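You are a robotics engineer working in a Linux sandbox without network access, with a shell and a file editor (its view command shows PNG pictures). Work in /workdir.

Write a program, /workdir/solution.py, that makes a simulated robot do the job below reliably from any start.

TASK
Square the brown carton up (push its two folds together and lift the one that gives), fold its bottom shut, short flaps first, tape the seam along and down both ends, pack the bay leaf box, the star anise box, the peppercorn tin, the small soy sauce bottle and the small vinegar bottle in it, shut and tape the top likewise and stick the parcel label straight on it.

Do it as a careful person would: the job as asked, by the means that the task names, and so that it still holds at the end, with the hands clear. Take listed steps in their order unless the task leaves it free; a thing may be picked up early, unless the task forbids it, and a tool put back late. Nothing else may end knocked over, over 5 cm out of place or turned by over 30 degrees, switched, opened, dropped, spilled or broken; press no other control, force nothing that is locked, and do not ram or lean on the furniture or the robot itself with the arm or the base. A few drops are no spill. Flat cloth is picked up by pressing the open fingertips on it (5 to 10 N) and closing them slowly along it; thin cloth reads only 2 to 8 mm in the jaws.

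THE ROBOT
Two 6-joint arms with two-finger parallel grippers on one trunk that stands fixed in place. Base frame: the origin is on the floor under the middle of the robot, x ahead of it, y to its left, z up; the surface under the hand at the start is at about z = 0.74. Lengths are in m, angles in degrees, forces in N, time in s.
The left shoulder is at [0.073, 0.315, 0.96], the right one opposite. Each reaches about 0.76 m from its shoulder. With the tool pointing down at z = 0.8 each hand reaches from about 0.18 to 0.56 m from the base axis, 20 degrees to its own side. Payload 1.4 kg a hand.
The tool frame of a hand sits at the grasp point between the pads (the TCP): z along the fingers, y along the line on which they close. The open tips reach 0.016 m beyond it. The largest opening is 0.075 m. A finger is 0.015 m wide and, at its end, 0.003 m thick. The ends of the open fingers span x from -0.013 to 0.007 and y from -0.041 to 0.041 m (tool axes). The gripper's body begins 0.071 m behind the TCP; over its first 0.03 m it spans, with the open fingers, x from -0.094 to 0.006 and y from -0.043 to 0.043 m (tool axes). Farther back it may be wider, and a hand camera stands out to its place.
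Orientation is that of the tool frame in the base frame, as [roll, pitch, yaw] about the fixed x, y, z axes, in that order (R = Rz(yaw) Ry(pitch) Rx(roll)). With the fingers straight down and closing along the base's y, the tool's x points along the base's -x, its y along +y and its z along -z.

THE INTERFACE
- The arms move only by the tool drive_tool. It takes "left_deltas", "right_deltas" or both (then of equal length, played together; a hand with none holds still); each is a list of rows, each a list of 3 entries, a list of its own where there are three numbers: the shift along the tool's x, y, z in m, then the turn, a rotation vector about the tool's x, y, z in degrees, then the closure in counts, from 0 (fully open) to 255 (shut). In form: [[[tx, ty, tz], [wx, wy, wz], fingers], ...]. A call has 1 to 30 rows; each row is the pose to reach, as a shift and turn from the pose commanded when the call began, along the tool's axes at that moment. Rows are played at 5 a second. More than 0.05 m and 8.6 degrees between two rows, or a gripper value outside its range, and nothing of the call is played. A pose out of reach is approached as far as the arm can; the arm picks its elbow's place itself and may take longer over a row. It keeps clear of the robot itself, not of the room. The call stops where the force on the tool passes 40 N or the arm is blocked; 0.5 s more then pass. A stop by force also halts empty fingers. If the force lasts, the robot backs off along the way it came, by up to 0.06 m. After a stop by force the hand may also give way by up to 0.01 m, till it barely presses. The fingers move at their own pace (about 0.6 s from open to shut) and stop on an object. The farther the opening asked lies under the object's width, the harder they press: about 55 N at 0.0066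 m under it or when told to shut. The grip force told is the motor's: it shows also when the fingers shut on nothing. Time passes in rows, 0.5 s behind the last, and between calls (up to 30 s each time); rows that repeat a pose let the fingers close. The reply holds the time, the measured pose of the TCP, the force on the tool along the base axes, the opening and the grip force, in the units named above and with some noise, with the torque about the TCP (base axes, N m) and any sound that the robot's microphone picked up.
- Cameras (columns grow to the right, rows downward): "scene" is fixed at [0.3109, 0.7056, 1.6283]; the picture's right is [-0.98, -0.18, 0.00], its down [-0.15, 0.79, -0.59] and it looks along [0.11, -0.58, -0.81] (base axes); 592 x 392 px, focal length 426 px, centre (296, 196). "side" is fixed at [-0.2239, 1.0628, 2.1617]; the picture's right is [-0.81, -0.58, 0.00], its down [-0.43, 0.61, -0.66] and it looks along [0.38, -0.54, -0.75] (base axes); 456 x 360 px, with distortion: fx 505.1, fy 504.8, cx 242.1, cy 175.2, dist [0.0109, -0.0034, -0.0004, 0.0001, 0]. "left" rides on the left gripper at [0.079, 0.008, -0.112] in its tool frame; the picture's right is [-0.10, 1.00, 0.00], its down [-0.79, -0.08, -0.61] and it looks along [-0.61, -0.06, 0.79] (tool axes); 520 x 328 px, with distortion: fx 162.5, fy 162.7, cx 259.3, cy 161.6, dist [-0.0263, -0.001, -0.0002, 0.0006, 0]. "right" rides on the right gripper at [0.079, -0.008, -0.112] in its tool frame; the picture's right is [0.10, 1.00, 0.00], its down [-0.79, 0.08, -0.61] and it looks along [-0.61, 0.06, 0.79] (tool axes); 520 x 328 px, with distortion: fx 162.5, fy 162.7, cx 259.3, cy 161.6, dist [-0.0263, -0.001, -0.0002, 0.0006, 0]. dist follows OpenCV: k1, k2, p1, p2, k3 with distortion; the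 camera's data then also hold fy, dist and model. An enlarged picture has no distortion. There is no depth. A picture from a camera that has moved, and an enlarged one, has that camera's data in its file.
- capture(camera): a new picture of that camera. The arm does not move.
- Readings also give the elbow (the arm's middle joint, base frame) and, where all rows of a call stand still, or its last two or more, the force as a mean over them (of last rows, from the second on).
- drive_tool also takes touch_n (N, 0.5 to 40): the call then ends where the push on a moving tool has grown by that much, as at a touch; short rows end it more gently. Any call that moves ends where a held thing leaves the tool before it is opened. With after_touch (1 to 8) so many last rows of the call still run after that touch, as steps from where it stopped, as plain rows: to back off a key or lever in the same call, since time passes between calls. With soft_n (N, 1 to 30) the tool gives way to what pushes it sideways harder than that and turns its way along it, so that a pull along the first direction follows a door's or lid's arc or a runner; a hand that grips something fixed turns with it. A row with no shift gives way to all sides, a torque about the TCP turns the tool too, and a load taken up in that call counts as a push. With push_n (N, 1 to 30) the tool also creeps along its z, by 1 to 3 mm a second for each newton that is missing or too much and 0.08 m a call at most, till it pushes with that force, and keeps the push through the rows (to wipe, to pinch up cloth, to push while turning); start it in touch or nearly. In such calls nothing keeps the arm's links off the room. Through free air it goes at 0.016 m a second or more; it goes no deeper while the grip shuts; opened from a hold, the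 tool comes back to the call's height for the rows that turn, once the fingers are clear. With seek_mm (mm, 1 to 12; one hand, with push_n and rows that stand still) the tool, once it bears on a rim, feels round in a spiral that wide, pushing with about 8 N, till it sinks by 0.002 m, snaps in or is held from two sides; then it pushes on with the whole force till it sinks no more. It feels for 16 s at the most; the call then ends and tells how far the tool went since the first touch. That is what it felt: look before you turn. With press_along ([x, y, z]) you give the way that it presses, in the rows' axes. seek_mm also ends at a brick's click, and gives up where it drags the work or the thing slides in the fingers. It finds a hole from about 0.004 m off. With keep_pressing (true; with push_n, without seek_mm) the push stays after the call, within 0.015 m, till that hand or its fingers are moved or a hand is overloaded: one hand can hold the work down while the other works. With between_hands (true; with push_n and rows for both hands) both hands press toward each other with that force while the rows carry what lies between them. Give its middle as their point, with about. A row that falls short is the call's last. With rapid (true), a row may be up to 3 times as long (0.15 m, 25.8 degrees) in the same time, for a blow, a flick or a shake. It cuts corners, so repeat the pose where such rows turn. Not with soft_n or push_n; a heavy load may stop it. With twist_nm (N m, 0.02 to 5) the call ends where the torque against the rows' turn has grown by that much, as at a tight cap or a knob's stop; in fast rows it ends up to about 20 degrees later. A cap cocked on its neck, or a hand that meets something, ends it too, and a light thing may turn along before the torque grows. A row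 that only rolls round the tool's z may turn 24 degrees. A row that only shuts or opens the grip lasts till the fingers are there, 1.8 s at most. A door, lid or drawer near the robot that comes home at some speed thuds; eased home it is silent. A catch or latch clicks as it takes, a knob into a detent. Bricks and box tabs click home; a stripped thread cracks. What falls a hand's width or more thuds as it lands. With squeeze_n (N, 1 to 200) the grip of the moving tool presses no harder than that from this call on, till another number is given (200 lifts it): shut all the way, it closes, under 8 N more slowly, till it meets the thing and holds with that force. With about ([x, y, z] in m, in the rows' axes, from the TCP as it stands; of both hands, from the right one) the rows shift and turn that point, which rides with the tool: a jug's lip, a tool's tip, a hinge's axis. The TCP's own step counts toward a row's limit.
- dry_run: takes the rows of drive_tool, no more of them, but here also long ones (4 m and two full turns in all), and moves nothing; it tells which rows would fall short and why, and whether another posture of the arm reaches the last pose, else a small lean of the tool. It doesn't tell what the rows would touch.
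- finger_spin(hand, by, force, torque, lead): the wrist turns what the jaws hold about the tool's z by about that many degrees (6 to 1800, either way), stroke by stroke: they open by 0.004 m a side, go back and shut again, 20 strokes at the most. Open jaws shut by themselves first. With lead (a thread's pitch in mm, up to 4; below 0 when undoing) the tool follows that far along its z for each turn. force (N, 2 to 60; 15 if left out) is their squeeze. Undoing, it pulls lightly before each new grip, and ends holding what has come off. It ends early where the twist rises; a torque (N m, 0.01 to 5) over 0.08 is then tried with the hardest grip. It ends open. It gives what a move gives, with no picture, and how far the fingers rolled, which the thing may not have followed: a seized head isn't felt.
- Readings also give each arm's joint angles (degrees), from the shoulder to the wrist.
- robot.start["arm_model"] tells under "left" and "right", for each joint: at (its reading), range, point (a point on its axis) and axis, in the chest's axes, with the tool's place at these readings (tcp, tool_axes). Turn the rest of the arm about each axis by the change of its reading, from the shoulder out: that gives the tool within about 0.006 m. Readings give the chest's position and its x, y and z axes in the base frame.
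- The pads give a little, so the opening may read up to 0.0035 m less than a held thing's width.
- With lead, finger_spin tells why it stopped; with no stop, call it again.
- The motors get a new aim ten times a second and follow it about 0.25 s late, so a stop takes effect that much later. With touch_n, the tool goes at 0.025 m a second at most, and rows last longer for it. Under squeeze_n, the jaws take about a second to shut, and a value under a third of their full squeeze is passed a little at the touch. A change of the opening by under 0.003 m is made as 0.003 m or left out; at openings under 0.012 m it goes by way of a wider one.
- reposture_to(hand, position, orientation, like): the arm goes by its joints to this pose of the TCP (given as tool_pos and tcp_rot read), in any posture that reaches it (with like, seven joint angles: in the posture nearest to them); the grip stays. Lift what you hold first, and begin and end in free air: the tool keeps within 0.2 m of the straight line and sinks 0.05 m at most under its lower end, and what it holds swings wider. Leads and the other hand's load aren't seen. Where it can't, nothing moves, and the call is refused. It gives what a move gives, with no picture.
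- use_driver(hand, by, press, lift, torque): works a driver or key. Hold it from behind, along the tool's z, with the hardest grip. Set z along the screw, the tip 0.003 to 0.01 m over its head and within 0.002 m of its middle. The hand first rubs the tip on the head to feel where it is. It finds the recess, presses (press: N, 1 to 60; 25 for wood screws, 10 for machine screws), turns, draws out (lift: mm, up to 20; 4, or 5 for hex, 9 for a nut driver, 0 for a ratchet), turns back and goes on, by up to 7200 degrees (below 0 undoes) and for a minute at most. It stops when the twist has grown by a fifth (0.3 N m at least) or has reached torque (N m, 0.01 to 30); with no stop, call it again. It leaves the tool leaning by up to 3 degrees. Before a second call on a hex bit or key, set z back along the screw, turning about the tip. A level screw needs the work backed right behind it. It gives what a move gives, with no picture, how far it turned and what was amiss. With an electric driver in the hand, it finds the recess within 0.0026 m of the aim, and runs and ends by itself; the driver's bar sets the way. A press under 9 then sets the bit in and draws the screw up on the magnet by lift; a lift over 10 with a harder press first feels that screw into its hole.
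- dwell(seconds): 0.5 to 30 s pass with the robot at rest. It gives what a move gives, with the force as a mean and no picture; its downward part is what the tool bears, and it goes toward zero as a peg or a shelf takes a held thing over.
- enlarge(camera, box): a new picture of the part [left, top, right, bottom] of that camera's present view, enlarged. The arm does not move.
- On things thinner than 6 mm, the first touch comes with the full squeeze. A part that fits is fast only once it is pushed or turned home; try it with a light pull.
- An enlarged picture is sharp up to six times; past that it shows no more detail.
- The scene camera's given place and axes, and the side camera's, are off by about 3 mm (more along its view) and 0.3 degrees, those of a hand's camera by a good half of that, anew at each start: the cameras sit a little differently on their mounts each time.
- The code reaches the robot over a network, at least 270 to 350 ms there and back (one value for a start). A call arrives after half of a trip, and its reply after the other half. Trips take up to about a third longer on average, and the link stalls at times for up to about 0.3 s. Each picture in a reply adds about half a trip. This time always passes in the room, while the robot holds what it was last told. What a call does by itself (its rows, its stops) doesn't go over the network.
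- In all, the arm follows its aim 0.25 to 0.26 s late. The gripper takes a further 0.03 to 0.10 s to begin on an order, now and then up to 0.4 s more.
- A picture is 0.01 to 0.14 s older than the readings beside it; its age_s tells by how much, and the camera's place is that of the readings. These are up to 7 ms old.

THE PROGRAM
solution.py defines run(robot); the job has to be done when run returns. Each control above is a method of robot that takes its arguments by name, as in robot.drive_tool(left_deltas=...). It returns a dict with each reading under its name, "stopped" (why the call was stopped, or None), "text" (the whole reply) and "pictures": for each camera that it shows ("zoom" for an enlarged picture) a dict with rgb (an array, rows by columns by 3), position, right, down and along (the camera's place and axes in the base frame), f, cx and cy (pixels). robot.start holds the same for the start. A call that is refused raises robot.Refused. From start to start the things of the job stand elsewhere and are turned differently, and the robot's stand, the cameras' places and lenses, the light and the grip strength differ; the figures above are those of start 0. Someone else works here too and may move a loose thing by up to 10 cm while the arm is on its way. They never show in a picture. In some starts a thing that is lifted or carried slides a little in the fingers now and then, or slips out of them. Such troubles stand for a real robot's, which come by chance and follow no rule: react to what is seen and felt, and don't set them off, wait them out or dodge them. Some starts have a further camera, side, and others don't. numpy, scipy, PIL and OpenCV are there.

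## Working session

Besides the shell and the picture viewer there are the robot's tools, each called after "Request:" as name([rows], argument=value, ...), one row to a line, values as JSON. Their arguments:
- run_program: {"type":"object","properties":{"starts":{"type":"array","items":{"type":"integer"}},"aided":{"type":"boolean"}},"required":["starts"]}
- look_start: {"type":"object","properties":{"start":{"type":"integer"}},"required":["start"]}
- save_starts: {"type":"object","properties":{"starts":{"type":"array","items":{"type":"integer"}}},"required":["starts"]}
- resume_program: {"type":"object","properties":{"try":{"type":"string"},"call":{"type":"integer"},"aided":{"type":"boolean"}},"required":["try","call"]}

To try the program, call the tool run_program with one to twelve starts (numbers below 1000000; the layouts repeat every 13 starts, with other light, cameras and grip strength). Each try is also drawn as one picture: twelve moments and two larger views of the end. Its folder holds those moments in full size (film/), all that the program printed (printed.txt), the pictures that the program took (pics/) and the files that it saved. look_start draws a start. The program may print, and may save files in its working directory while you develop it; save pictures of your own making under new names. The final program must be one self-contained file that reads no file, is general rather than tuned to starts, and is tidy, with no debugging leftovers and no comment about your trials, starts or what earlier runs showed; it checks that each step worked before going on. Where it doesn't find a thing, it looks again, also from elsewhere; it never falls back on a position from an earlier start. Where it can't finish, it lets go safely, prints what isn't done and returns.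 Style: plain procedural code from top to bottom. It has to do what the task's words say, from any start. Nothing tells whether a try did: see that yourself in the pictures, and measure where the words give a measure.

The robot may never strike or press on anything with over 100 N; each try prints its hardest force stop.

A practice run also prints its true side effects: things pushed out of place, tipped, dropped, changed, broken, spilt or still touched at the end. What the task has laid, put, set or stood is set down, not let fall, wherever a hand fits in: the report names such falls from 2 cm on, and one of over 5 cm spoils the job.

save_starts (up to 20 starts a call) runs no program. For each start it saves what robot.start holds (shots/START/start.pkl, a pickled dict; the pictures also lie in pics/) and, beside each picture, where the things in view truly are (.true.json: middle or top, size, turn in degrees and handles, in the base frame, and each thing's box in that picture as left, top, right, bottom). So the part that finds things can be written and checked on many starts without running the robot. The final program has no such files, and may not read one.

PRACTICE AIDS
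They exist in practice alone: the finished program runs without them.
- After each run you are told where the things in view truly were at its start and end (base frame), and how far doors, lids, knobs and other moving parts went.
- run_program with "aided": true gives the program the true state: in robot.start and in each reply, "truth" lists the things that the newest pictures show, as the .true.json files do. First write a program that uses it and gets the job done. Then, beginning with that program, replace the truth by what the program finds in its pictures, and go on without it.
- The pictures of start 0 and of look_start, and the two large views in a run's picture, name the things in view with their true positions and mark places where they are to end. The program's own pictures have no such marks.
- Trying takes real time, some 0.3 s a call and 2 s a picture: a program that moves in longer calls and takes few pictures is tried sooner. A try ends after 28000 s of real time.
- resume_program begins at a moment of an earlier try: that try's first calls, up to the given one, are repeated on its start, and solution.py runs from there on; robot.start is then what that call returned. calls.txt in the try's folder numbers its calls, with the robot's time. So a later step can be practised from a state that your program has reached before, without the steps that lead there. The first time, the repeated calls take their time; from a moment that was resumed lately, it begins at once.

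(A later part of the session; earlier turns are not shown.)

View /workdir/tmp/all.png

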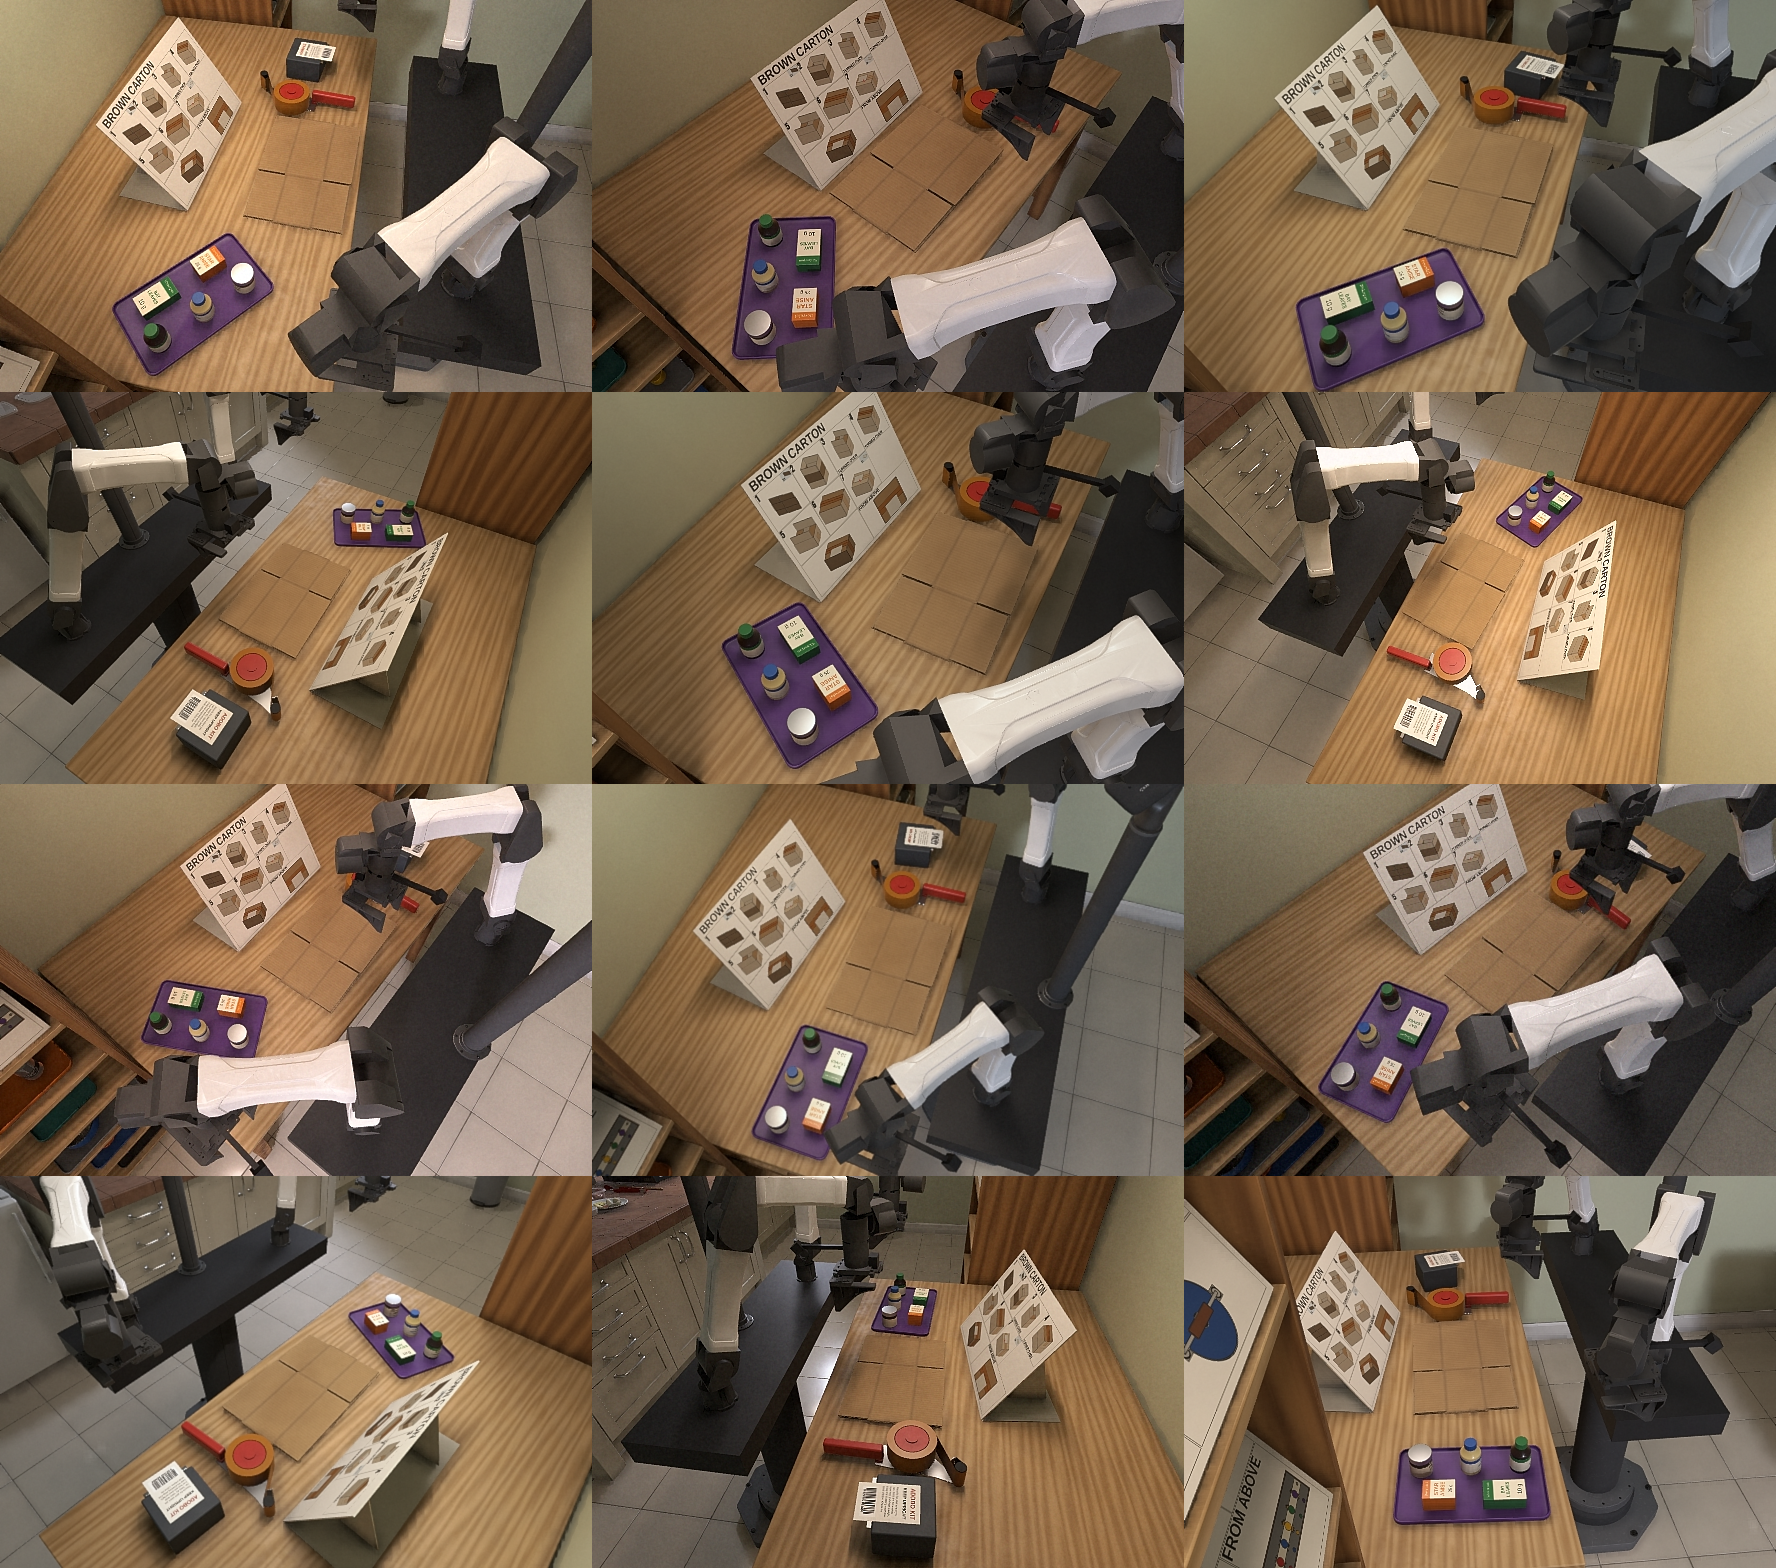

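```bash
cd /workdir && ls -R runs/002_start0 | head -60; cat runs/002_start0/calls.txt; python3 -c "
import cv2,numpy as np,glob
d='runs/002_start0/'
def L(n):
    f=glob.glob(d+'**/'+n+'.png',recursive=True)[0]
    return cv2.resize(cv2.imread(f),(888,588),interpolation=cv2.INTER_CUBIC)
cv2.imwrite('tmp/a.png',np.vstack([np.hstack([L('board1'),L('board2')]),np.hstack([L('gun'),L('feeder')])]))
cv2.imwrite('tmp/b.png',np.vstack([np.hstack([L('carton'),L('tray')]),np.hstack([L('rgun'),L('sgun')])]))
"; grep -E "==|brown carton \{|back wall|tape gun|label|bay|soy" tmp/all.txt
```

```text
runs/002_start0:
board.png
board1.png
board2.png
calls.txt
carton.png
feeder.png
film
film.png
gun.png
pics
printed.txt
rboard.png
rgun.png
sboard.png
sgun.png
solution.py
tray.png

runs/002_start0/film:
00_0s.png
01_0s.png
02_0s.png
03_6s.png
04_6s.png
05_6s.png
06_6s.png
07_6s.png
08_6s.png
09_8s.png
10_8s.png
11_8s.png

runs/002_start0/pics:
000_left.json
000_left.png
000_right.json
000_right.png
000_scene.json
000_scene.png
000_side.json
000_side.png
001_zoom.json
001_zoom.png
002_zoom.json
002_zoom.png
003_zoom.json
003_zoom.png
004_zoom.json
004_zoom.png
005_zoom.json
005_zoom.png
006_zoom.json
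006_zoom.png
007_zoom.json
007_zoom.png
008_zoom.json
008_zoom.png
009_zoom.json
009_zoom.png
1 0.2 s enlarge
2 0.8 s enlarge
3 1.4 s enlarge
4 2.0 s enlarge
5 2.6 s enlarge
6 3.2 s enlarge
7 3.7 s enlarge
8 4.3 s enlarge
9 4.9 s enlarge
10 5.5 s enlarge
11 6.1 s enlarge
12 7.7 s dwell
== start 0 [0.3109, 0.7056, 1.6283]
   bay leaf box {'centre': [0.67, 0.404, 0.76], 'size': [0.048, 0.085, 0.032], 'yaw': 139.0}
   brown carton {'centre': [0.419, 0.047, 0.742], 'size': [0.22, 0.101, 0.004], 'yaw': -91.0}
   brown carton back wall {'centre': [0.416, -0.103, 0.751], 'axis': [-1.0, 0.03, 0.0], 'pivot': [0.413, -0.213, 0.749], 'now': 178.0}
   label feeder {'centre': [0.487, -0.461, 0.777], 'size': [0.12, 0.118, 0.075], 'yaw': -94.0}
   parcel label {'centre': [0.461, -0.459, 0.815], 'size': [0.076, 0.114, 0.0], 'yaw': -94.0}
   red tape gun {'centre': [0.469, -0.287, 0.769], 'size': [0.307, 0.125, 0.058], 'yaw': -4.0, 'handles': [[0.375, -0.298, 0.769]]}
   small soy sauce bottle {'centre': [0.633, 0.49, 0.784], 'size': [0.044, 0.044, 0.081], 'yaw': 139.0}
== start 1 [0.1292, 0.6314, 1.6565]
   bay leaf box {'centre': [0.564, 0.352, 0.76], 'size': [0.048, 0.085, 0.032], 'yaw': 41.0}
   brown carton {'centre': [0.515, 0.101, 0.742], 'size': [0.22, 0.101, 0.004], 'yaw': -90.0}
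   brown carton back wall {'centre': [0.514, -0.048, 0.751], 'axis': [-1.0, 0.01, 0.0], 'pivot': [0.513, -0.158, 0.749], 'now': 178.0}
   parcel label {'centre': [0.494, -0.41, 0.815], 'size': [0.076, 0.114, 0.0], 'yaw': -90.0}
   red tape gun {'centre': [0.462, -0.25, 0.769], 'size': [0.307, 0.125, 0.058], 'yaw': 9.0, 'handles': [[0.372, -0.281, 0.769]]}
   small soy sauce bottle {'centre': [0.653, 0.377, 0.784], 'size': [0.044, 0.044, 0.081], 'yaw': 41.0}
== start 2 [0.2746, 0.8019, 1.5406]
   bay leaf box {'centre': [0.653, 0.414, 0.76], 'size': [0.048, 0.085, 0.032], 'yaw': 132.0}
   brown carton {'centre': [0.51, 0.1, 0.742], 'size': [0.22, 0.101, 0.004], 'yaw': -90.0}
   brown carton back wall {'centre': [0.51, -0.05, 0.751], 'axis': [-1.0, 0.0, 0.0], 'pivot': [0.51, -0.16, 0.749], 'now': 178.0}
   parcel label {'centre': [0.477, -0.403, 0.815], 'size': [0.076, 0.114, 0.0], 'yaw': -99.0}
   small soy sauce bottle {'centre': [0.625, 0.503, 0.784], 'size': [0.044, 0.044, 0.081], 'yaw': 132.0}
== start 3 [0.7638, -0.4548, 1.612]
   bay leaf box {'centre': [0.612, 0.527, 0.76], 'size': [0.048, 0.085, 0.032], 'yaw': 118.0}
   brown carton back wall {'centre': [0.41, 0.05, 0.751], 'axis': [-1.0, 0.0, 0.0], 'pivot': [0.41, -0.06, 0.749], 'now': 178.0}
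   parcel label {'centre': [0.444, -0.31, 0.815], 'size': [0.076, 0.114, 0.0], 'yaw': -90.0}
   red tape gun {'centre': [0.43, -0.16, 0.769], 'size': [0.307, 0.125, 0.058], 'yaw': 0.0, 'handles': [[0.336, -0.177, 0.769]]}
   small soy sauce bottle {'centre': [0.609, 0.62, 0.784], 'size': [0.044, 0.044, 0.081], 'yaw': 118.0}
== start 4 [0.209, 0.6489, 1.6557]
   bay leaf box {'centre': [0.619, 0.267, 0.76], 'size': [0.048, 0.085, 0.032], 'yaw': 63.0}
   brown carton {'centre': [0.389, 0.051, 0.742], 'size': [0.22, 0.101, 0.004], 'yaw': -87.0}
   brown carton back wall {'centre': [0.396, -0.099, 0.751], 'axis': [-1.0, -0.05, 0.0], 'pivot': [0.401, -0.209, 0.749], 'now': 178.0}
   parcel label {'centre': [0.423, -0.459, 0.815], 'size': [0.076, 0.114, 0.0], 'yaw': -91.0}
   small soy sauce bottle {'centre': [0.692, 0.324, 0.784], 'size': [0.044, 0.044, 0.081], 'yaw': 63.0}
== start 5 [0.6232, -0.5762, 1.7153]
   bay leaf box {'centre': [0.588, 0.371, 0.76], 'size': [0.048, 0.085, 0.032], 'yaw': 159.0}
   brown carton {'centre': [0.398, 0.0, 0.742], 'size': [0.22, 0.101, 0.004], 'yaw': -98.0}
   brown carton back wall {'centre': [0.377, -0.148, 0.751], 'axis': [-0.99, 0.14, 0.0], 'pivot': [0.361, -0.257, 0.749], 'now': 178.0}
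   parcel label {'centre': [0.444, -0.51, 0.815], 'size': [0.076, 0.114, 0.0], 'yaw': -90.0}
   small soy sauce bottle {'centre': [0.523, 0.438, 0.784], 'size': [0.044, 0.044, 0.081], 'yaw': 159.0}
== start 6 [0.0965, 0.4842, 1.7373]
   bay leaf box {'centre': [0.612, 0.324, 0.76], 'size': [0.048, 0.085, 0.032], 'yaw': 118.0}
   brown carton {'centre': [0.407, -0.001, 0.742], 'size': [0.22, 0.101, 0.004], 'yaw': -88.0}
   brown carton back wall {'centre': [0.412, -0.15, 0.751], 'axis': [-1.0, -0.04, 0.0], 'pivot': [0.416, -0.26, 0.749], 'now': 178.0}
   parcel label {'centre': [0.418, -0.51, 0.815], 'size': [0.076, 0.114, 0.0], 'yaw': -83.0}
   small soy sauce bottle {'centre': [0.607, 0.417, 0.784], 'size': [0.044, 0.044, 0.081], 'yaw': 118.0}
== start 7 [0.1476, 0.7665, 2.0146]
   bay leaf box {'centre': [0.421, 0.314, 0.76], 'size': [0.048, 0.085, 0.032], 'yaw': -1.0}
   brown carton {'centre': [0.388, 0.051, 0.742], 'size': [0.22, 0.101, 0.004], 'yaw': -91.0}
   brown carton back wall {'centre': [0.385, -0.098, 0.751], 'axis': [-1.0, 0.02, 0.0], 'pivot': [0.383, -0.208, 0.749], 'now': 178.0}
   label feeder {'centre': [0.447, -0.464, 0.777], 'size': [0.12, 0.118, 0.075], 'yaw': -81.0}
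   parcel label {'centre': [0.421, -0.468, 0.815], 'size': [0.076, 0.114, 0.0], 'yaw': -81.0}
   red tape gun {'centre': [0.399, -0.29, 0.769], 'size': [0.307, 0.125, 0.058], 'yaw': 0.0, 'handles': [[0.305, -0.308, 0.769]]}
   small soy sauce bottle {'centre': [0.505, 0.273, 0.784], 'size': [0.044, 0.044, 0.081], 'yaw': -1.0}
== start 8 [0.0923, 0.6786, 1.7281]
   bay leaf box {'centre': [0.483, 0.465, 0.76], 'size': [0.048, 0.085, 0.032], 'yaw': 18.0}
   brown carton back wall {'centre': [0.41, 0.05, 0.751], 'axis': [-1.0, 0.0, 0.0], 'pivot': [0.41, -0.06, 0.749], 'now': 178.0}
   parcel label {'centre': [0.389, -0.308, 0.815], 'size': [0.076, 0.114, 0.0], 'yaw': -101.0}
   red tape gun {'centre': [0.409, -0.12, 0.769], 'size': [0.307, 0.125, 0.058], 'yaw': -7.0, 'handles': [[0.314, -0.126, 0.769]]}
   small soy sauce bottle {'centre': [0.575, 0.452, 0.784], 'size': [0.044, 0.044, 0.081], 'yaw': 18.0}
== start 9 [0.9383, -0.6209, 1.5827]
   bay leaf box {'centre': [0.609, 0.206, 0.76], 'size': [0.048, 0.085, 0.032], 'yaw': 65.0}
   brown carton {'centre': [0.487, -0.004, 0.742], 'size': [0.22, 0.101, 0.004], 'yaw': -88.0}
   brown carton back wall {'centre': [0.491, -0.154, 0.751], 'axis': [-1.0, -0.03, 0.0], 'pivot': [0.494, -0.264, 0.749], 'now': 178.0}
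   label feeder {'centre': [0.522, -0.505, 0.777], 'size': [0.12, 0.118, 0.075], 'yaw': -97.0}
   parcel label {'centre': [0.496, -0.502, 0.815], 'size': [0.076, 0.114, 0.0], 'yaw': -97.0}
   red tape gun {'centre': [0.508, -0.345, 0.769], 'size': [0.307, 0.125, 0.058], 'yaw': 4.0, 'handles': [[0.416, -0.369, 0.769]]}
   small soy sauce bottle {'centre': [0.681, 0.265, 0.784], 'size': [0.044, 0.044, 0.081], 'yaw': 65.0}
== start 10 [0.4968, -0.8336, 1.4232]
   bay leaf box {'centre': [0.439, 0.399, 0.76], 'size': [0.048, 0.085, 0.032], 'yaw': 177.0}
   brown carton back wall {'centre': [0.41, -0.1, 0.751], 'axis': [-1.0, 0.0, 0.0], 'pivot': [0.41, -0.21, 0.749], 'now': 178.0}
   parcel label {'centre': [0.445, -0.462, 0.815], 'size': [0.076, 0.114, 0.0], 'yaw': -86.0}
   small soy sauce bottle {'centre': [0.357, 0.443, 0.784], 'size': [0.044, 0.044, 0.081], 'yaw': 177.0}
== start 11 [0.5129, 1.1826, 1.6443]
   bay leaf box {'centre': [0.403, 0.52, 0.76], 'size': [0.048, 0.085, 0.032], 'yaw': -93.0}
   brown carton {'centre': [0.46, 0.15, 0.742], 'size': [0.22, 0.101, 0.004], 'yaw': -90.0}
   brown carton back wall {'centre': [0.46, 0.0, 0.751], 'axis': [-1.0, 0.0, 0.0], 'pivot': [0.46, -0.11, 0.749], 'now': 178.0}
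   parcel label {'centre': [0.484, -0.368, 0.815], 'size': [0.076, 0.114, 0.0], 'yaw': -76.0}
   red tape gun {'centre': [0.452, -0.18, 0.769], 'size': [0.307, 0.125, 0.058], 'yaw': -1.0, 'handles': [[0.359, -0.196, 0.769]]}
   small soy sauce bottle {'centre': [0.358, 0.439, 0.784], 'size': [0.044, 0.044, 0.081], 'yaw': -93.0}
== start 12 [0.1501, -0.5228, 1.7172]
   bay leaf box {'centre': [0.535, 0.319, 0.76], 'size': [0.048, 0.085, 0.032], 'yaw': 48.0}
   brown carton back wall {'centre': [0.477, -0.092, 0.751], 'axis': [-0.98, 0.2, 0.0], 'pivot': [0.455, -0.2, 0.749], 'now': 178.0}
   label feeder {'centre': [0.52, -0.46, 0.777], 'size': [0.12, 0.118, 0.075], 'yaw': -90.0}
   parcel label {'centre': [0.494, -0.46, 0.815], 'size': [0.076, 0.114, 0.0], 'yaw': -90.0}
   red tape gun {'centre': [0.451, -0.284, 0.769], 'size': [0.307, 0.125, 0.058], 'yaw': -5.0, 'handles': [[0.356, -0.293, 0.769]]}
   small soy sauce bottle {'centre': [0.621, 0.354, 0.784], 'size': [0.044, 0.044, 0.081], 'yaw': 48.0}
```

View /workdir/tmp/a.png

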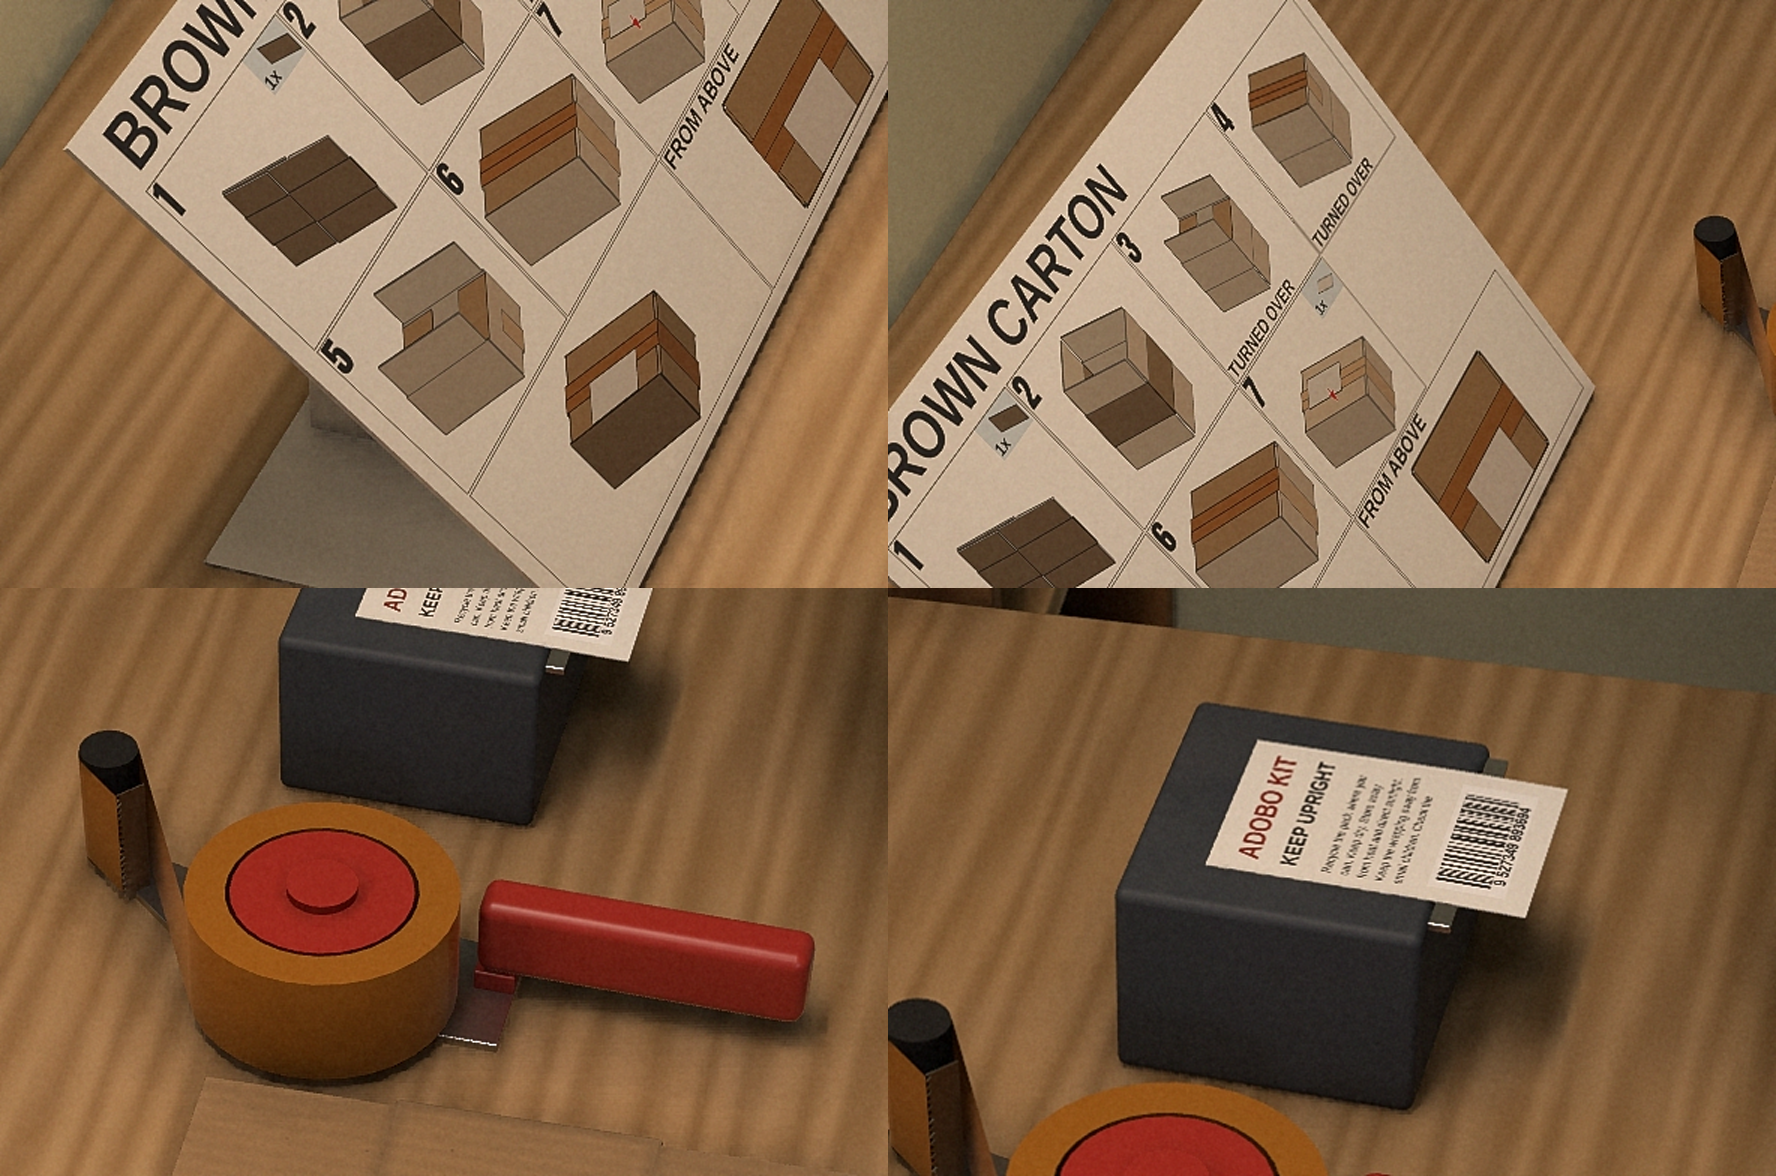

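View /workdir/tmp/b.png

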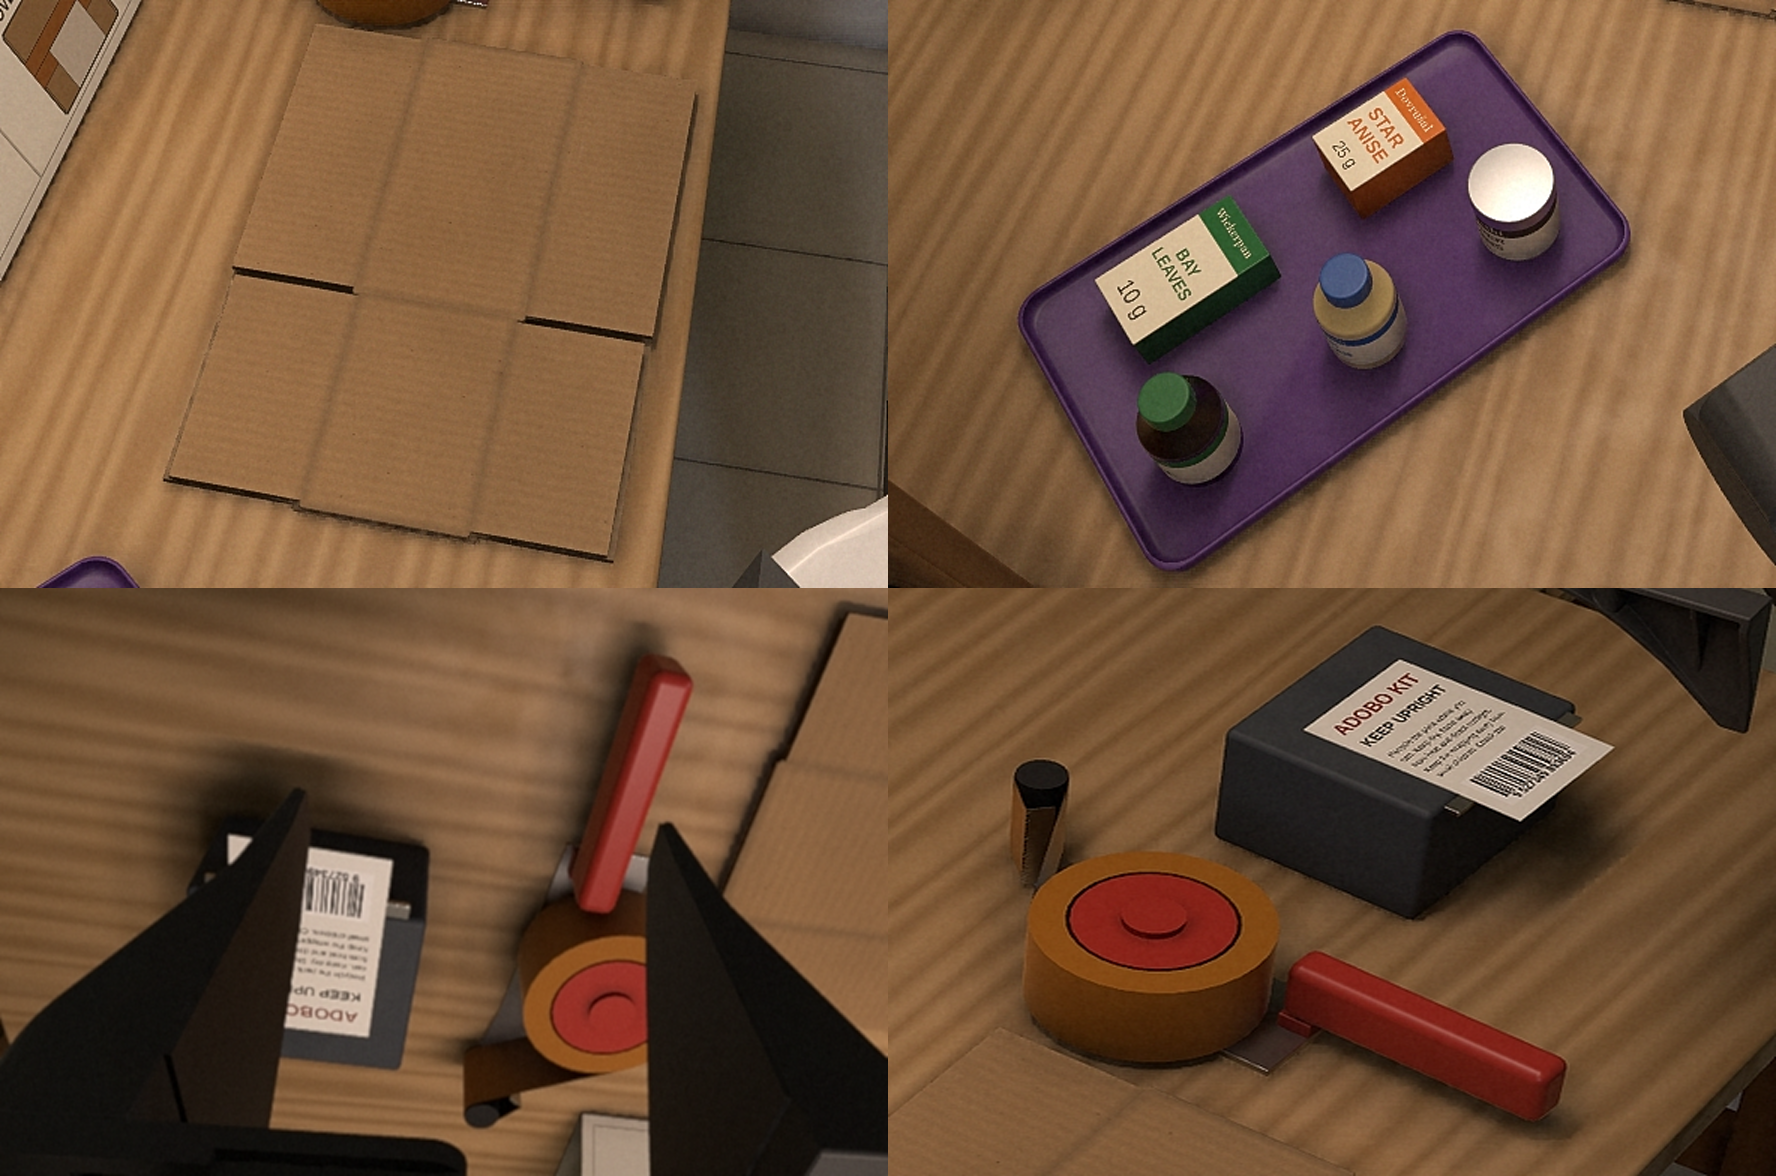

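```bash
cd /workdir && mkdir -p src && cat > src/base.py <<'E'
import math
import time
import numpy as np
import cv2
from scipy.spatial.transform import Rotation as Rot
from scipy.optimize import least_squares
np.set_printoptions(precision=4, suppress=True, linewidth=200)

HANDS = ("left", "right")
UP = np.array([0.0, 0.0, 1.0])
S = {}


def unit(v):
    v = np.asarray(v, float)
    return v / np.linalg.norm(v)


def rot(axis, deg):
    return Rot.from_rotvec(unit(axis) * math.radians(deg)).as_matrix()


def pose(p, R=None):
    T = np.eye(4)
    T[:3, 3] = p
    if R is not None:
        T[:3, :3] = R
    return T


def inv(T):
    return pose(-T[:3, :3].T @ T[:3, 3], T[:3, :3].T)


def apply(T, p):
    return np.asarray(p, float) @ T[:3, :3].T + T[:3, 3]


def rotvec(R):
    return np.degrees(Rot.from_matrix(R).as_rotvec())


def aim(along, closing):
    z = unit(along)
    y = unit(np.asarray(closing, float) - z * np.dot(closing, z))
    return np.column_stack([np.cross(y, z), y, z])


def blend(A, B, s):
    w = Rot.from_matrix(A[:3, :3].T @ B[:3, :3]).as_rotvec()
    return pose(A[:3, 3] + s * (B[:3, 3] - A[:3, 3]), A[:3, :3] @ Rot.from_rotvec(w * s).as_matrix())


def read_pose(reply, hand):
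    return pose(reply[hand + "_tool_pos"], Rot.from_euler("xyz", reply[hand + "_tcp_rot"], degrees=True).as_matrix())
E
cat > solution.py <<'E'
E
cat src/base.py > solution.py; cat >> solution.py <<'E'

def run(robot):
    print(robot.start.keys())
    print(robot.start['truth'])
    print([a for a in dir(robot) if not a.startswith('_')])
    t=time.time()
    r = robot.drive_tool(right_deltas=[[[0,0,0.02*i],[0,0,0],0] for i in range(1,4)])
    print(time.time()-t, r.keys(), r['pictures'].keys()); print(r['text']); print(r.get('truth'))
    t=time.time()
    r = robot.drive_tool(right_deltas=[[[-0.02*i,0,0],[0,0,0],0] for i in range(1,6)], left_deltas=[[[-0.02*i,0,0],[0,0,0],255] for i in range(1,6)])
    print(time.time()-t, r.keys(), r['pictures'].keys()); print(r['text'])
    t=time.time()
    r = robot.dry_run(right_deltas=[[[-0.1*i,0,0],[0,0,0],0] for i in range(1,6)])
    print(time.time()-t, r.keys()); print(r['text'])
    t=time.time()
    r = robot.capture(camera='scene')
    print(time.time()-t, r.keys()); print(r['text']); print(r.get('truth'))
    t=time.time()
    r = robot.dwell(seconds=10)
    print(time.time()-t, r.keys()); print(r['text']); print(r.get('truth'))
E
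```

```text
(no output)
```

Request:
run_program(starts=[0], aided=true)

```text
start 0: the program ran to its end; ended at 15 s after 5 calls; force stops 0; side effects: none; picture: runs/003_start0/film.png
truly, at the start (base frame, m): brown carton middle [0.419, 0.047, 0.742], turned -91.0 degrees; bay leaf box middle [0.67, 0.404, 0.76], turned 139.0 degrees; brown carton inside top [0.375, 0.048, 0.818], turned -91.0 degrees; star anise box middle [0.585, 0.306, 0.764], turned 139.0 degrees; peppercorn tin middle [0.497, 0.33, 0.772], turned 139.0 degrees; small soy sauce bottle middle [0.633, 0.49, 0.784], turned 139.0 degrees; small vinegar bottle middle [0.564, 0.41, 0.784], turned 139.0 degrees; parcel label middle [0.461, -0.459, 0.815], turned -94.0 degrees; label feeder middle [0.487, -0.461, 0.777], turned -94.0 degrees; red tape gun middle [0.469, -0.287, 0.769], turned -4.0 degrees; brown carton right bottom flap middle [0.33, -0.136, 0.744], turned to -0.0 degrees (shut 90.0, open 0.0); brown carton back bottom flap middle [0.327, -0.101, 0.751], turned to 0.0 degrees (shut 90.0, open 0.0); brown carton back wall middle [0.416, -0.103, 0.751], turned to 178.0 degrees (shut 90.0, open 0.0); brown carton back top flap middle [0.504, -0.105, 0.751], turned to 0.0 degrees (shut 90.0, open 0.0)
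truly, at the end (base frame, m): brown carton middle [0.419, 0.047, 0.742], turned -91.0 degrees; bay leaf box middle [0.67, 0.404, 0.76], turned 139.0 degrees; brown carton inside top [0.375, 0.048, 0.818], turned -91.0 degrees; star anise box middle [0.585, 0.306, 0.764], turned 139.0 degrees; peppercorn tin middle [0.497, 0.33, 0.772], turned 139.0 degrees; small soy sauce bottle middle [0.633, 0.49, 0.784], turned 139.0 degrees; small vinegar bottle middle [0.564, 0.41, 0.784], turned 139.0 degrees; parcel label middle [0.461, -0.459, 0.815], turned -94.0 degrees; label feeder middle [0.487, -0.461, 0.777], turned -94.0 degrees; red tape gun middle [0.469, -0.287, 0.769], turned -4.0 degrees; brown carton right wall middle [0.415, -0.138, 0.744], turned to 2.0 degrees (shut 90.0, open 0.0); brown carton right bottom flap middle [0.33, -0.136, 0.744], turned to -0.0 degrees (shut 90.0, open 0.0); brown carton back wall middle [0.416, -0.103, 0.751], turned to 178.0 degrees (shut 90.0, open 0.0); brown carton back bottom flap middle [0.327, -0.101, 0.751], turned to 0.0 degrees (shut 90.0, open 0.0); brown carton back top flap middle [0.504, -0.105, 0.751], turned to 0.0 degrees (shut 90.0, open 0.0); goods tray middle [0.596, 0.383, 0.746], turned 139.0 degrees
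truly, parts that move: brown carton right bottom flap turns from 90 (shut) to 0 (open) degrees: -0 at the start, -0 to -0 on the way, -0 at the end; brown carton back bottom flap turns from 90 (shut) to 0 (open) degrees: 0 at the start, 0 to 0 on the way, 0 at the end; brown carton back wall turns from 90 (shut) to 0 (open) degrees: 178 at the start, 178 to 178 on the way, 178 at the end; brown carton back top flap turns from 90 (shut) to 0 (open) degrees: 0 at the start, 0 to 0 on the way, 0 at the end; brown carton right wall turns from 90 (shut) to 0 (open) degrees: 2 at the start, 2 to 2 on the way, 2 at the end
.0, 1.0, 0.0], [0.0, 0.0, 1.0]]
[{'name': 'brown carton', 'centre': [0.419, 0.047, 0.742], 'size': [0.22, 0.101, 0.004], 'yaw': -91.0, 'tilt': 0, 'foot_top_z': [0.74, 0.743]}, {'name': 'bay leaf box', 'centre': [0.67, 0.404, 0.76], 'size': [0.048, 0.085, 0.032], 'yaw': 139.0, 'tilt': 0, 'foot_top_z': [0.744, 0.776]}, {'name': 'brown carton inside', 'top': [0.375, 0.048, 0.818], 'size': [0.208, 0.138], 'yaw': -91.0}, {'name': 'star anise box', 'centre': [0.585, 0.306, 0.764], 'size': [0.045, 0.065, 0.04], 'yaw': 139.0, 'tilt': 0, 'foot_top_z': [0.744, 0.784]}, {'name': 'peppercorn tin', 'centre': [0.497, 0.33, 0.772], 'size': [0.05, 0.05, 0.056], 'yaw': 139.0, 'tilt': 0, 'foot_top_z': [0.744, 0.8]}, {'name': 'small soy sauce bottle', 'centre': [0.633, 0.49, 0.784], 'size': [0.044, 0.044, 0.081], 'yaw': 139.0, 'tilt': 0, 'foot_top_z': [0.744, 0.825]}, {'name': 'small vinegar bottle', 'centre': [0.564, 0.41, 0.784], 'size': [0.044, 0.044, 0.081], 'yaw': 139.0, 'tilt': 0, 'foot_top_z': [0.744, 0.825]}, {'name': 'parcel label', 'centre': [0.461, -0.459, 0.815], 'size': [0.076, 0.114, 0.0], 'yaw': -94.0, 'tilt': 0, 'foot_top_z': [0.814, 0.816]}, {'name': 'label feeder',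 'centre': [0.487, -0.461, 0.777], 'size': [0.12, 0.118, 0.075], 'yaw': -94.0, 'tilt': 0, 'foot_top_z': [0.74, 0.815]}, {'name': 'red tape gun', 'centre': [0.469, -0.287, 0.769], 'size': [0.307, 0.125, 0.058], 'yaw': -4.0, 'tilt': 0, 'foot_top_z': [0.74, 0.798], 'handles': [[0.375, -0.298, 0.769]]}, {'name': 'brown carton right bottom flap', 'centre': [0.33, -0.136, 0.744], 'handles': [[0.301, -0.111, 0.744]], 'moves': 'turns', 'axis': [0.03, 1.0, -0.03], 'pivot': [0.368, -0.137, 0.744], 'now': -0.0, 'shut_open': [90.0, 0.0]}, {'name': 'brown carton back wall', 'centre': [0.416, -0.103, 0.751], 'moves': 'turns', 'axis': [-1.0, 0.03, 0.0], 'pivot': [0.413, -0.213, 0.749], 'now': 178.0, 'shut_open': [90.0, 0.0]}, {'name': 'brown carton back bottom flap', 'centre': [0.327, -0.101, 0.751], 'handles': [[0.296, -0.135, 0.751]], 'moves': 'turns', 'axis': [-0.03, -1.0, 0.0], 'pivot': [0.365, -0.102, 0.751], 'now': 0.0, 'shut_open': [90.0, 0.0]}, {'name': 'brown carton back top flap', 'centre': [0.504, -0.105, 0.751], 'handles': [[0.534, -0.106, 0.751]], 'moves': 'turns', 'axis': [0.03, 1.0, 0.0], 'pivot': [0.466, -0.104, 0.751], 'now': 0.0, 'shut_open': [90.0, 0.0]}, {'name': 'goods tray', 'centre': [0.596, 0.383, 0.746], 'size': [0.19, 0.31, 0.013], 'yaw': 139.0, 'tilt': 0, 'foot_top_z': [0.74, 0.753]}]
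```

```bash
cd /workdir; ls runs; cut -c1-420 runs/003_start0/printed.txt; cat runs/003_start0/calls.txt; ls runs/003_start0/pics; pip list 2>/dev/null; which gcc g++ cc
```

```text
002_start0
003_start0
dict_keys(['stopped', 'text', 'time_s', 'left_tool_pos', 'left_tcp_rot', 'left_contact_force', 'left_wrist_torque', 'left_grip_width', 'left_finger_force', 'left_joint angles', 'left_elbow', 'right_tool_pos', 'right_tcp_rot', 'right_contact_force', 'right_wrist_torque', 'right_grip_width', 'right_finger_force', 'right_joint angles', 'right_elbow', 'chest position', 'chest axes', 'truth', 'pictures', 'arm_model'])
[{'name': 'brown carton', 'centre': [0.419, 0.047, 0.742], 'size': [0.22, 0.101, 0.004], 'yaw': -91.0, 'tilt': 0, 'foot_top_z': [0.74, 0.743]}, {'name': 'bay leaf box', 'centre': [0.67, 0.404, 0.76], 'size': [0.048, 0.085, 0.032], 'yaw': 139.0, 'tilt': 0, 'foot_top_z': [0.744, 0.776]}, {'name': 'brown carton inside', 'top': [0.375, 0.048, 0.818], 'size': [0.208, 0.138], 'yaw': -91.0}, {'name': 'star anise box', 'cent
['Refused', 'start']
0.9383785724639893 dict_keys(['stopped', 'text', 'time_s', 'left_tool_pos', 'left_tcp_rot', 'left_contact_force', 'left_wrist_torque', 'left_grip_width', 'left_finger_force', 'left_joint angles', 'left_elbow', 'right_tool_pos', 'right_tcp_rot', 'right_contact_force', 'right_wrist_torque', 'right_grip_width', 'right_finger_force', 'right_joint angles', 'right_elbow', "right joints allow a turn about the tool's z of", 
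time_s: 1.3
left_tool_pos: [0.2068, 0.5169, 0.9843]
left_tcp_rot: [179.3, 0.0, -179.9]
left_contact_force: [-0.3, -0.3, -0.2]
left_wrist_torque: [0.02, 0.01, 0.0]
left_grip_width: 0.0751
left_finger_force: 0.0
left_joint angles: [-48.3, 3.2, 0.0, 100.3, 76.0, 90.5, -48.3]
left_elbow: [0.0831, 0.326, 1.2241]
right_tool_pos: [0.2999, -0.3969, 0.9273]
right_tcp_rot: [-179.2, -0.1, 180.0]
right_contact_force: [1.0, 0.2, 1.7]
right_wrist_torque: [-0.01, 0.03, 0.0]
right_grip_width: 0.0751
right_finger_force: 0.0
right_joint angles: [-18.4, 7.1, 0.0, 109.1, 63.6, 90.8, -18.4]
right_elbow: [0.11, -0.3171, 1.2219]
right joints allow a turn about the tool's z of: [140.0, -100.0]
chest position: [0.0001, -0.0, 0.9601]
chest axes: [[1.0, 0.0, 0.0], [0.0, 1.0, 0.0], [0.0, 0.0, 1.0]]
[{'name': 'brown carton', 'centre': [0.419, 0.047, 0.742], 'size': [0.22, 0.101, 0.004], 'yaw': -91.0, 'tilt': 0, 'foot_top_z': [0.74, 0.743]}, {'name': 'bay leaf box', 'centre': [0.67, 0.404, 0.76], 'size': [0.048, 0.085, 0.032], 'yaw': 139.0, 'tilt': 0, 'foot_top_z': [0.744, 0.776]}, {'name': 'brown carton inside', 'top': [0.375, 0.048, 0.818], 'size': [0.208, 0.138], 'yaw': -91.0}, {'name': 'star anise box', 'cent
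1.3402531147003174 dict_keys(['stopped', 'text', 'time_s', 'left_tool_pos', 'left_tcp_rot', 'left_contact_force', 'left_wrist_torque', 'left_grip_width', 'left_finger_force', 'left_joint angles', 'left_elbow', 'right_tool_pos', 'right_tcp_rot', 'right_contact_force', 'right_wrist_torque', 'right_grip_width', 'right_finger_force', 'right_joint angles', 'right_elbow', "left joints allow a turn about the tool's z of", "
time_s: 3.2
left_tool_pos: [0.3071, 0.5165, 0.9848]
left_tcp_rot: [179.3, 0.4, -180.0]
left_contact_force: [-4.0, -2.5, -2.7]
left_wrist_torque: [0.04, -0.06, -0.04]
left_grip_width: 0.0
left_finger_force: 42.6
left_joint angles: [-36.5, 19.5, 0.0, 80.6, 79.2, 90.4, -36.5]
left_elbow: [0.147, 0.3641, 1.209]
right_tool_pos: [0.3991, -0.3978, 0.9238]
right_tcp_rot: [-179.3, -0.2, -180.0]
right_contact_force: [-7.2, 0.1, -1.4]
right_wrist_torque: [-0.06, -0.09, 0.05]
right_grip_width: 0.0751
right_finger_force: 0.0
right_joint angles: [-14.0, 28.3, 0.0, 82.0, 69.7, 90.7, -14.0]
right_elbow: [0.2009, -0.3351, 1.1931]
left joints allow a turn about the tool's z of: [80.0, -160.0]
right joints allow a turn about the tool's z of: [140.0, -100.0]
chest position: [0.0001, -0.0, 0.9601]
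chest axes: [[1.0, 0.0, 0.0], [0.0, 1.0, 0.0], [0.0, 0.0, 1.0]]
0.3430778980255127 dict_keys(['stopped', 'text', 'right hand would fall short', 'truth', 'pictures'])
right hand would fall short: row 1, 2, 3, 4, 5 (row 1: joint 4 at its end (1 is at the shoulder); short by 0.012 m and 0.0 degrees; no clear posture reaches the last pose from here)
0.7826688289642334 dict_keys(['stopped', 'text', 'taken', 'truth', 'pictures'])
taken
[{'name': 'brown carton', 'centre': [0.419, 0.047, 0.742], 'size': [0.22, 0.101, 0.004], 'yaw': -91.0, 'tilt': 0, 'foot_top_z': [0.74, 0.743]}, {'name': 'bay leaf box', 'centre': [0.67, 0.404, 0.76], 'size': [0.048, 0.085, 0.032], 'yaw': 139.0, 'tilt': 0, 'foot_top_z': [0.744, 0.776]}, {'name': 'brown carton inside', 'top': [0.375, 0.048, 0.818], 'size': [0.208, 0.138], 'yaw': -91.0}, {'name': 'star anise box', 'cent
6.99153995513916 dict_keys(['stopped', 'text', 'time_s', 'left_tool_pos', 'left_tcp_rot', 'left_contact_force', 'left_mean force', 'left_wrist_torque', 'left_grip_width', 'left_finger_force', 'left_joint angles', 'left_elbow', 'right_tool_pos', 'right_tcp_rot', 'right_contact_force', 'right_mean force', 'right_wrist_torque', 'right_grip_width', 'right_finger_force', 'right_joint angles', 'right_elbow', 'chest positio
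time_s: 15.1
left_tool_pos: [0.3072, 0.5163, 0.9852]
left_tcp_rot: [179.3, 0.3, 179.9]
left_contact_force: [-2.4, -0.4, -1.4]
left_mean force: [-2.97, -1.63, -1.63]
left_wrist_torque: [0.03, -0.02, -0.08]
left_grip_width: 0.0
left_finger_force: 42.3
left_joint angles: [-36.4, 19.5, 0.0, 80.4, 79.4, 90.4, -36.5]
left_elbow: [0.147, 0.3641, 1.209]
right_tool_pos: [0.4, -0.3975, 0.9238]
right_tcp_rot: [-179.3, -0.1, -179.9]
right_contact_force: [-4.0, -0.7, -1.1]
right_mean force: [-4.2, 0.44, -0.94]
right_wrist_torque: [0.0, -0.05, 0.01]
right_grip_width: 0.0751
right_finger_force: 0.1
right_joint angles: [-13.9, 28.3, 0.0, 81.9, 69.7, 90.7, -14.0]
right_elbow: [0.2009, -0.335, 1.192]
chest position: [0.0001, -0.0, 0.9601]
chest axes: [[1.0, 0.0, 0.0], [0.0, 1.0, 0.0], [0.0, 0.0, 1.0]]
[{'name': 'brown carton', 'centre': [0.419, 0.047, 0.742], 'size': [0.22, 0.101, 0.004], 'yaw': -91.0, 'tilt': 0, 'foot_top_z': [0.74, 0.743]}, {'name': 'bay leaf box', 'centre': [0.67, 0.404, 0.76], 'size': [0.048, 0.085, 0.032], 'yaw': 139.0, 'tilt': 0, 'foot_top_z': [0.744, 0.776]}, {'name': 'brown carton inside', 'top': [0.375, 0.048, 0.818], 'size': [0.208, 0.138], 'yaw': -91.0}, {'name': 'star anise box', 'cent
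1 1.3 s drive_tool
2 3.2 s drive_tool
3 3.7 s dry_run
4 4.0 s capture
5 15.1 s dwell
000_left.json
000_left.png
000_right.json
000_right.png
000_scene.json
000_scene.png
000_side.json
000_side.png
004_scene.json
004_scene.pngwhich: no gcc in (/usr/local/sbin:/usr/local/bin:/usr/sbin:/usr/bin:/sbin:/bin)
which: no g++ in (/usr/local/sbin:/usr/local/bin:/usr/sbin:/usr/bin:/sbin:/bin)
which: no cc in (/usr/local/sbin:/usr/local/bin:/usr/sbin:/usr/bin:/sbin:/bin)
```

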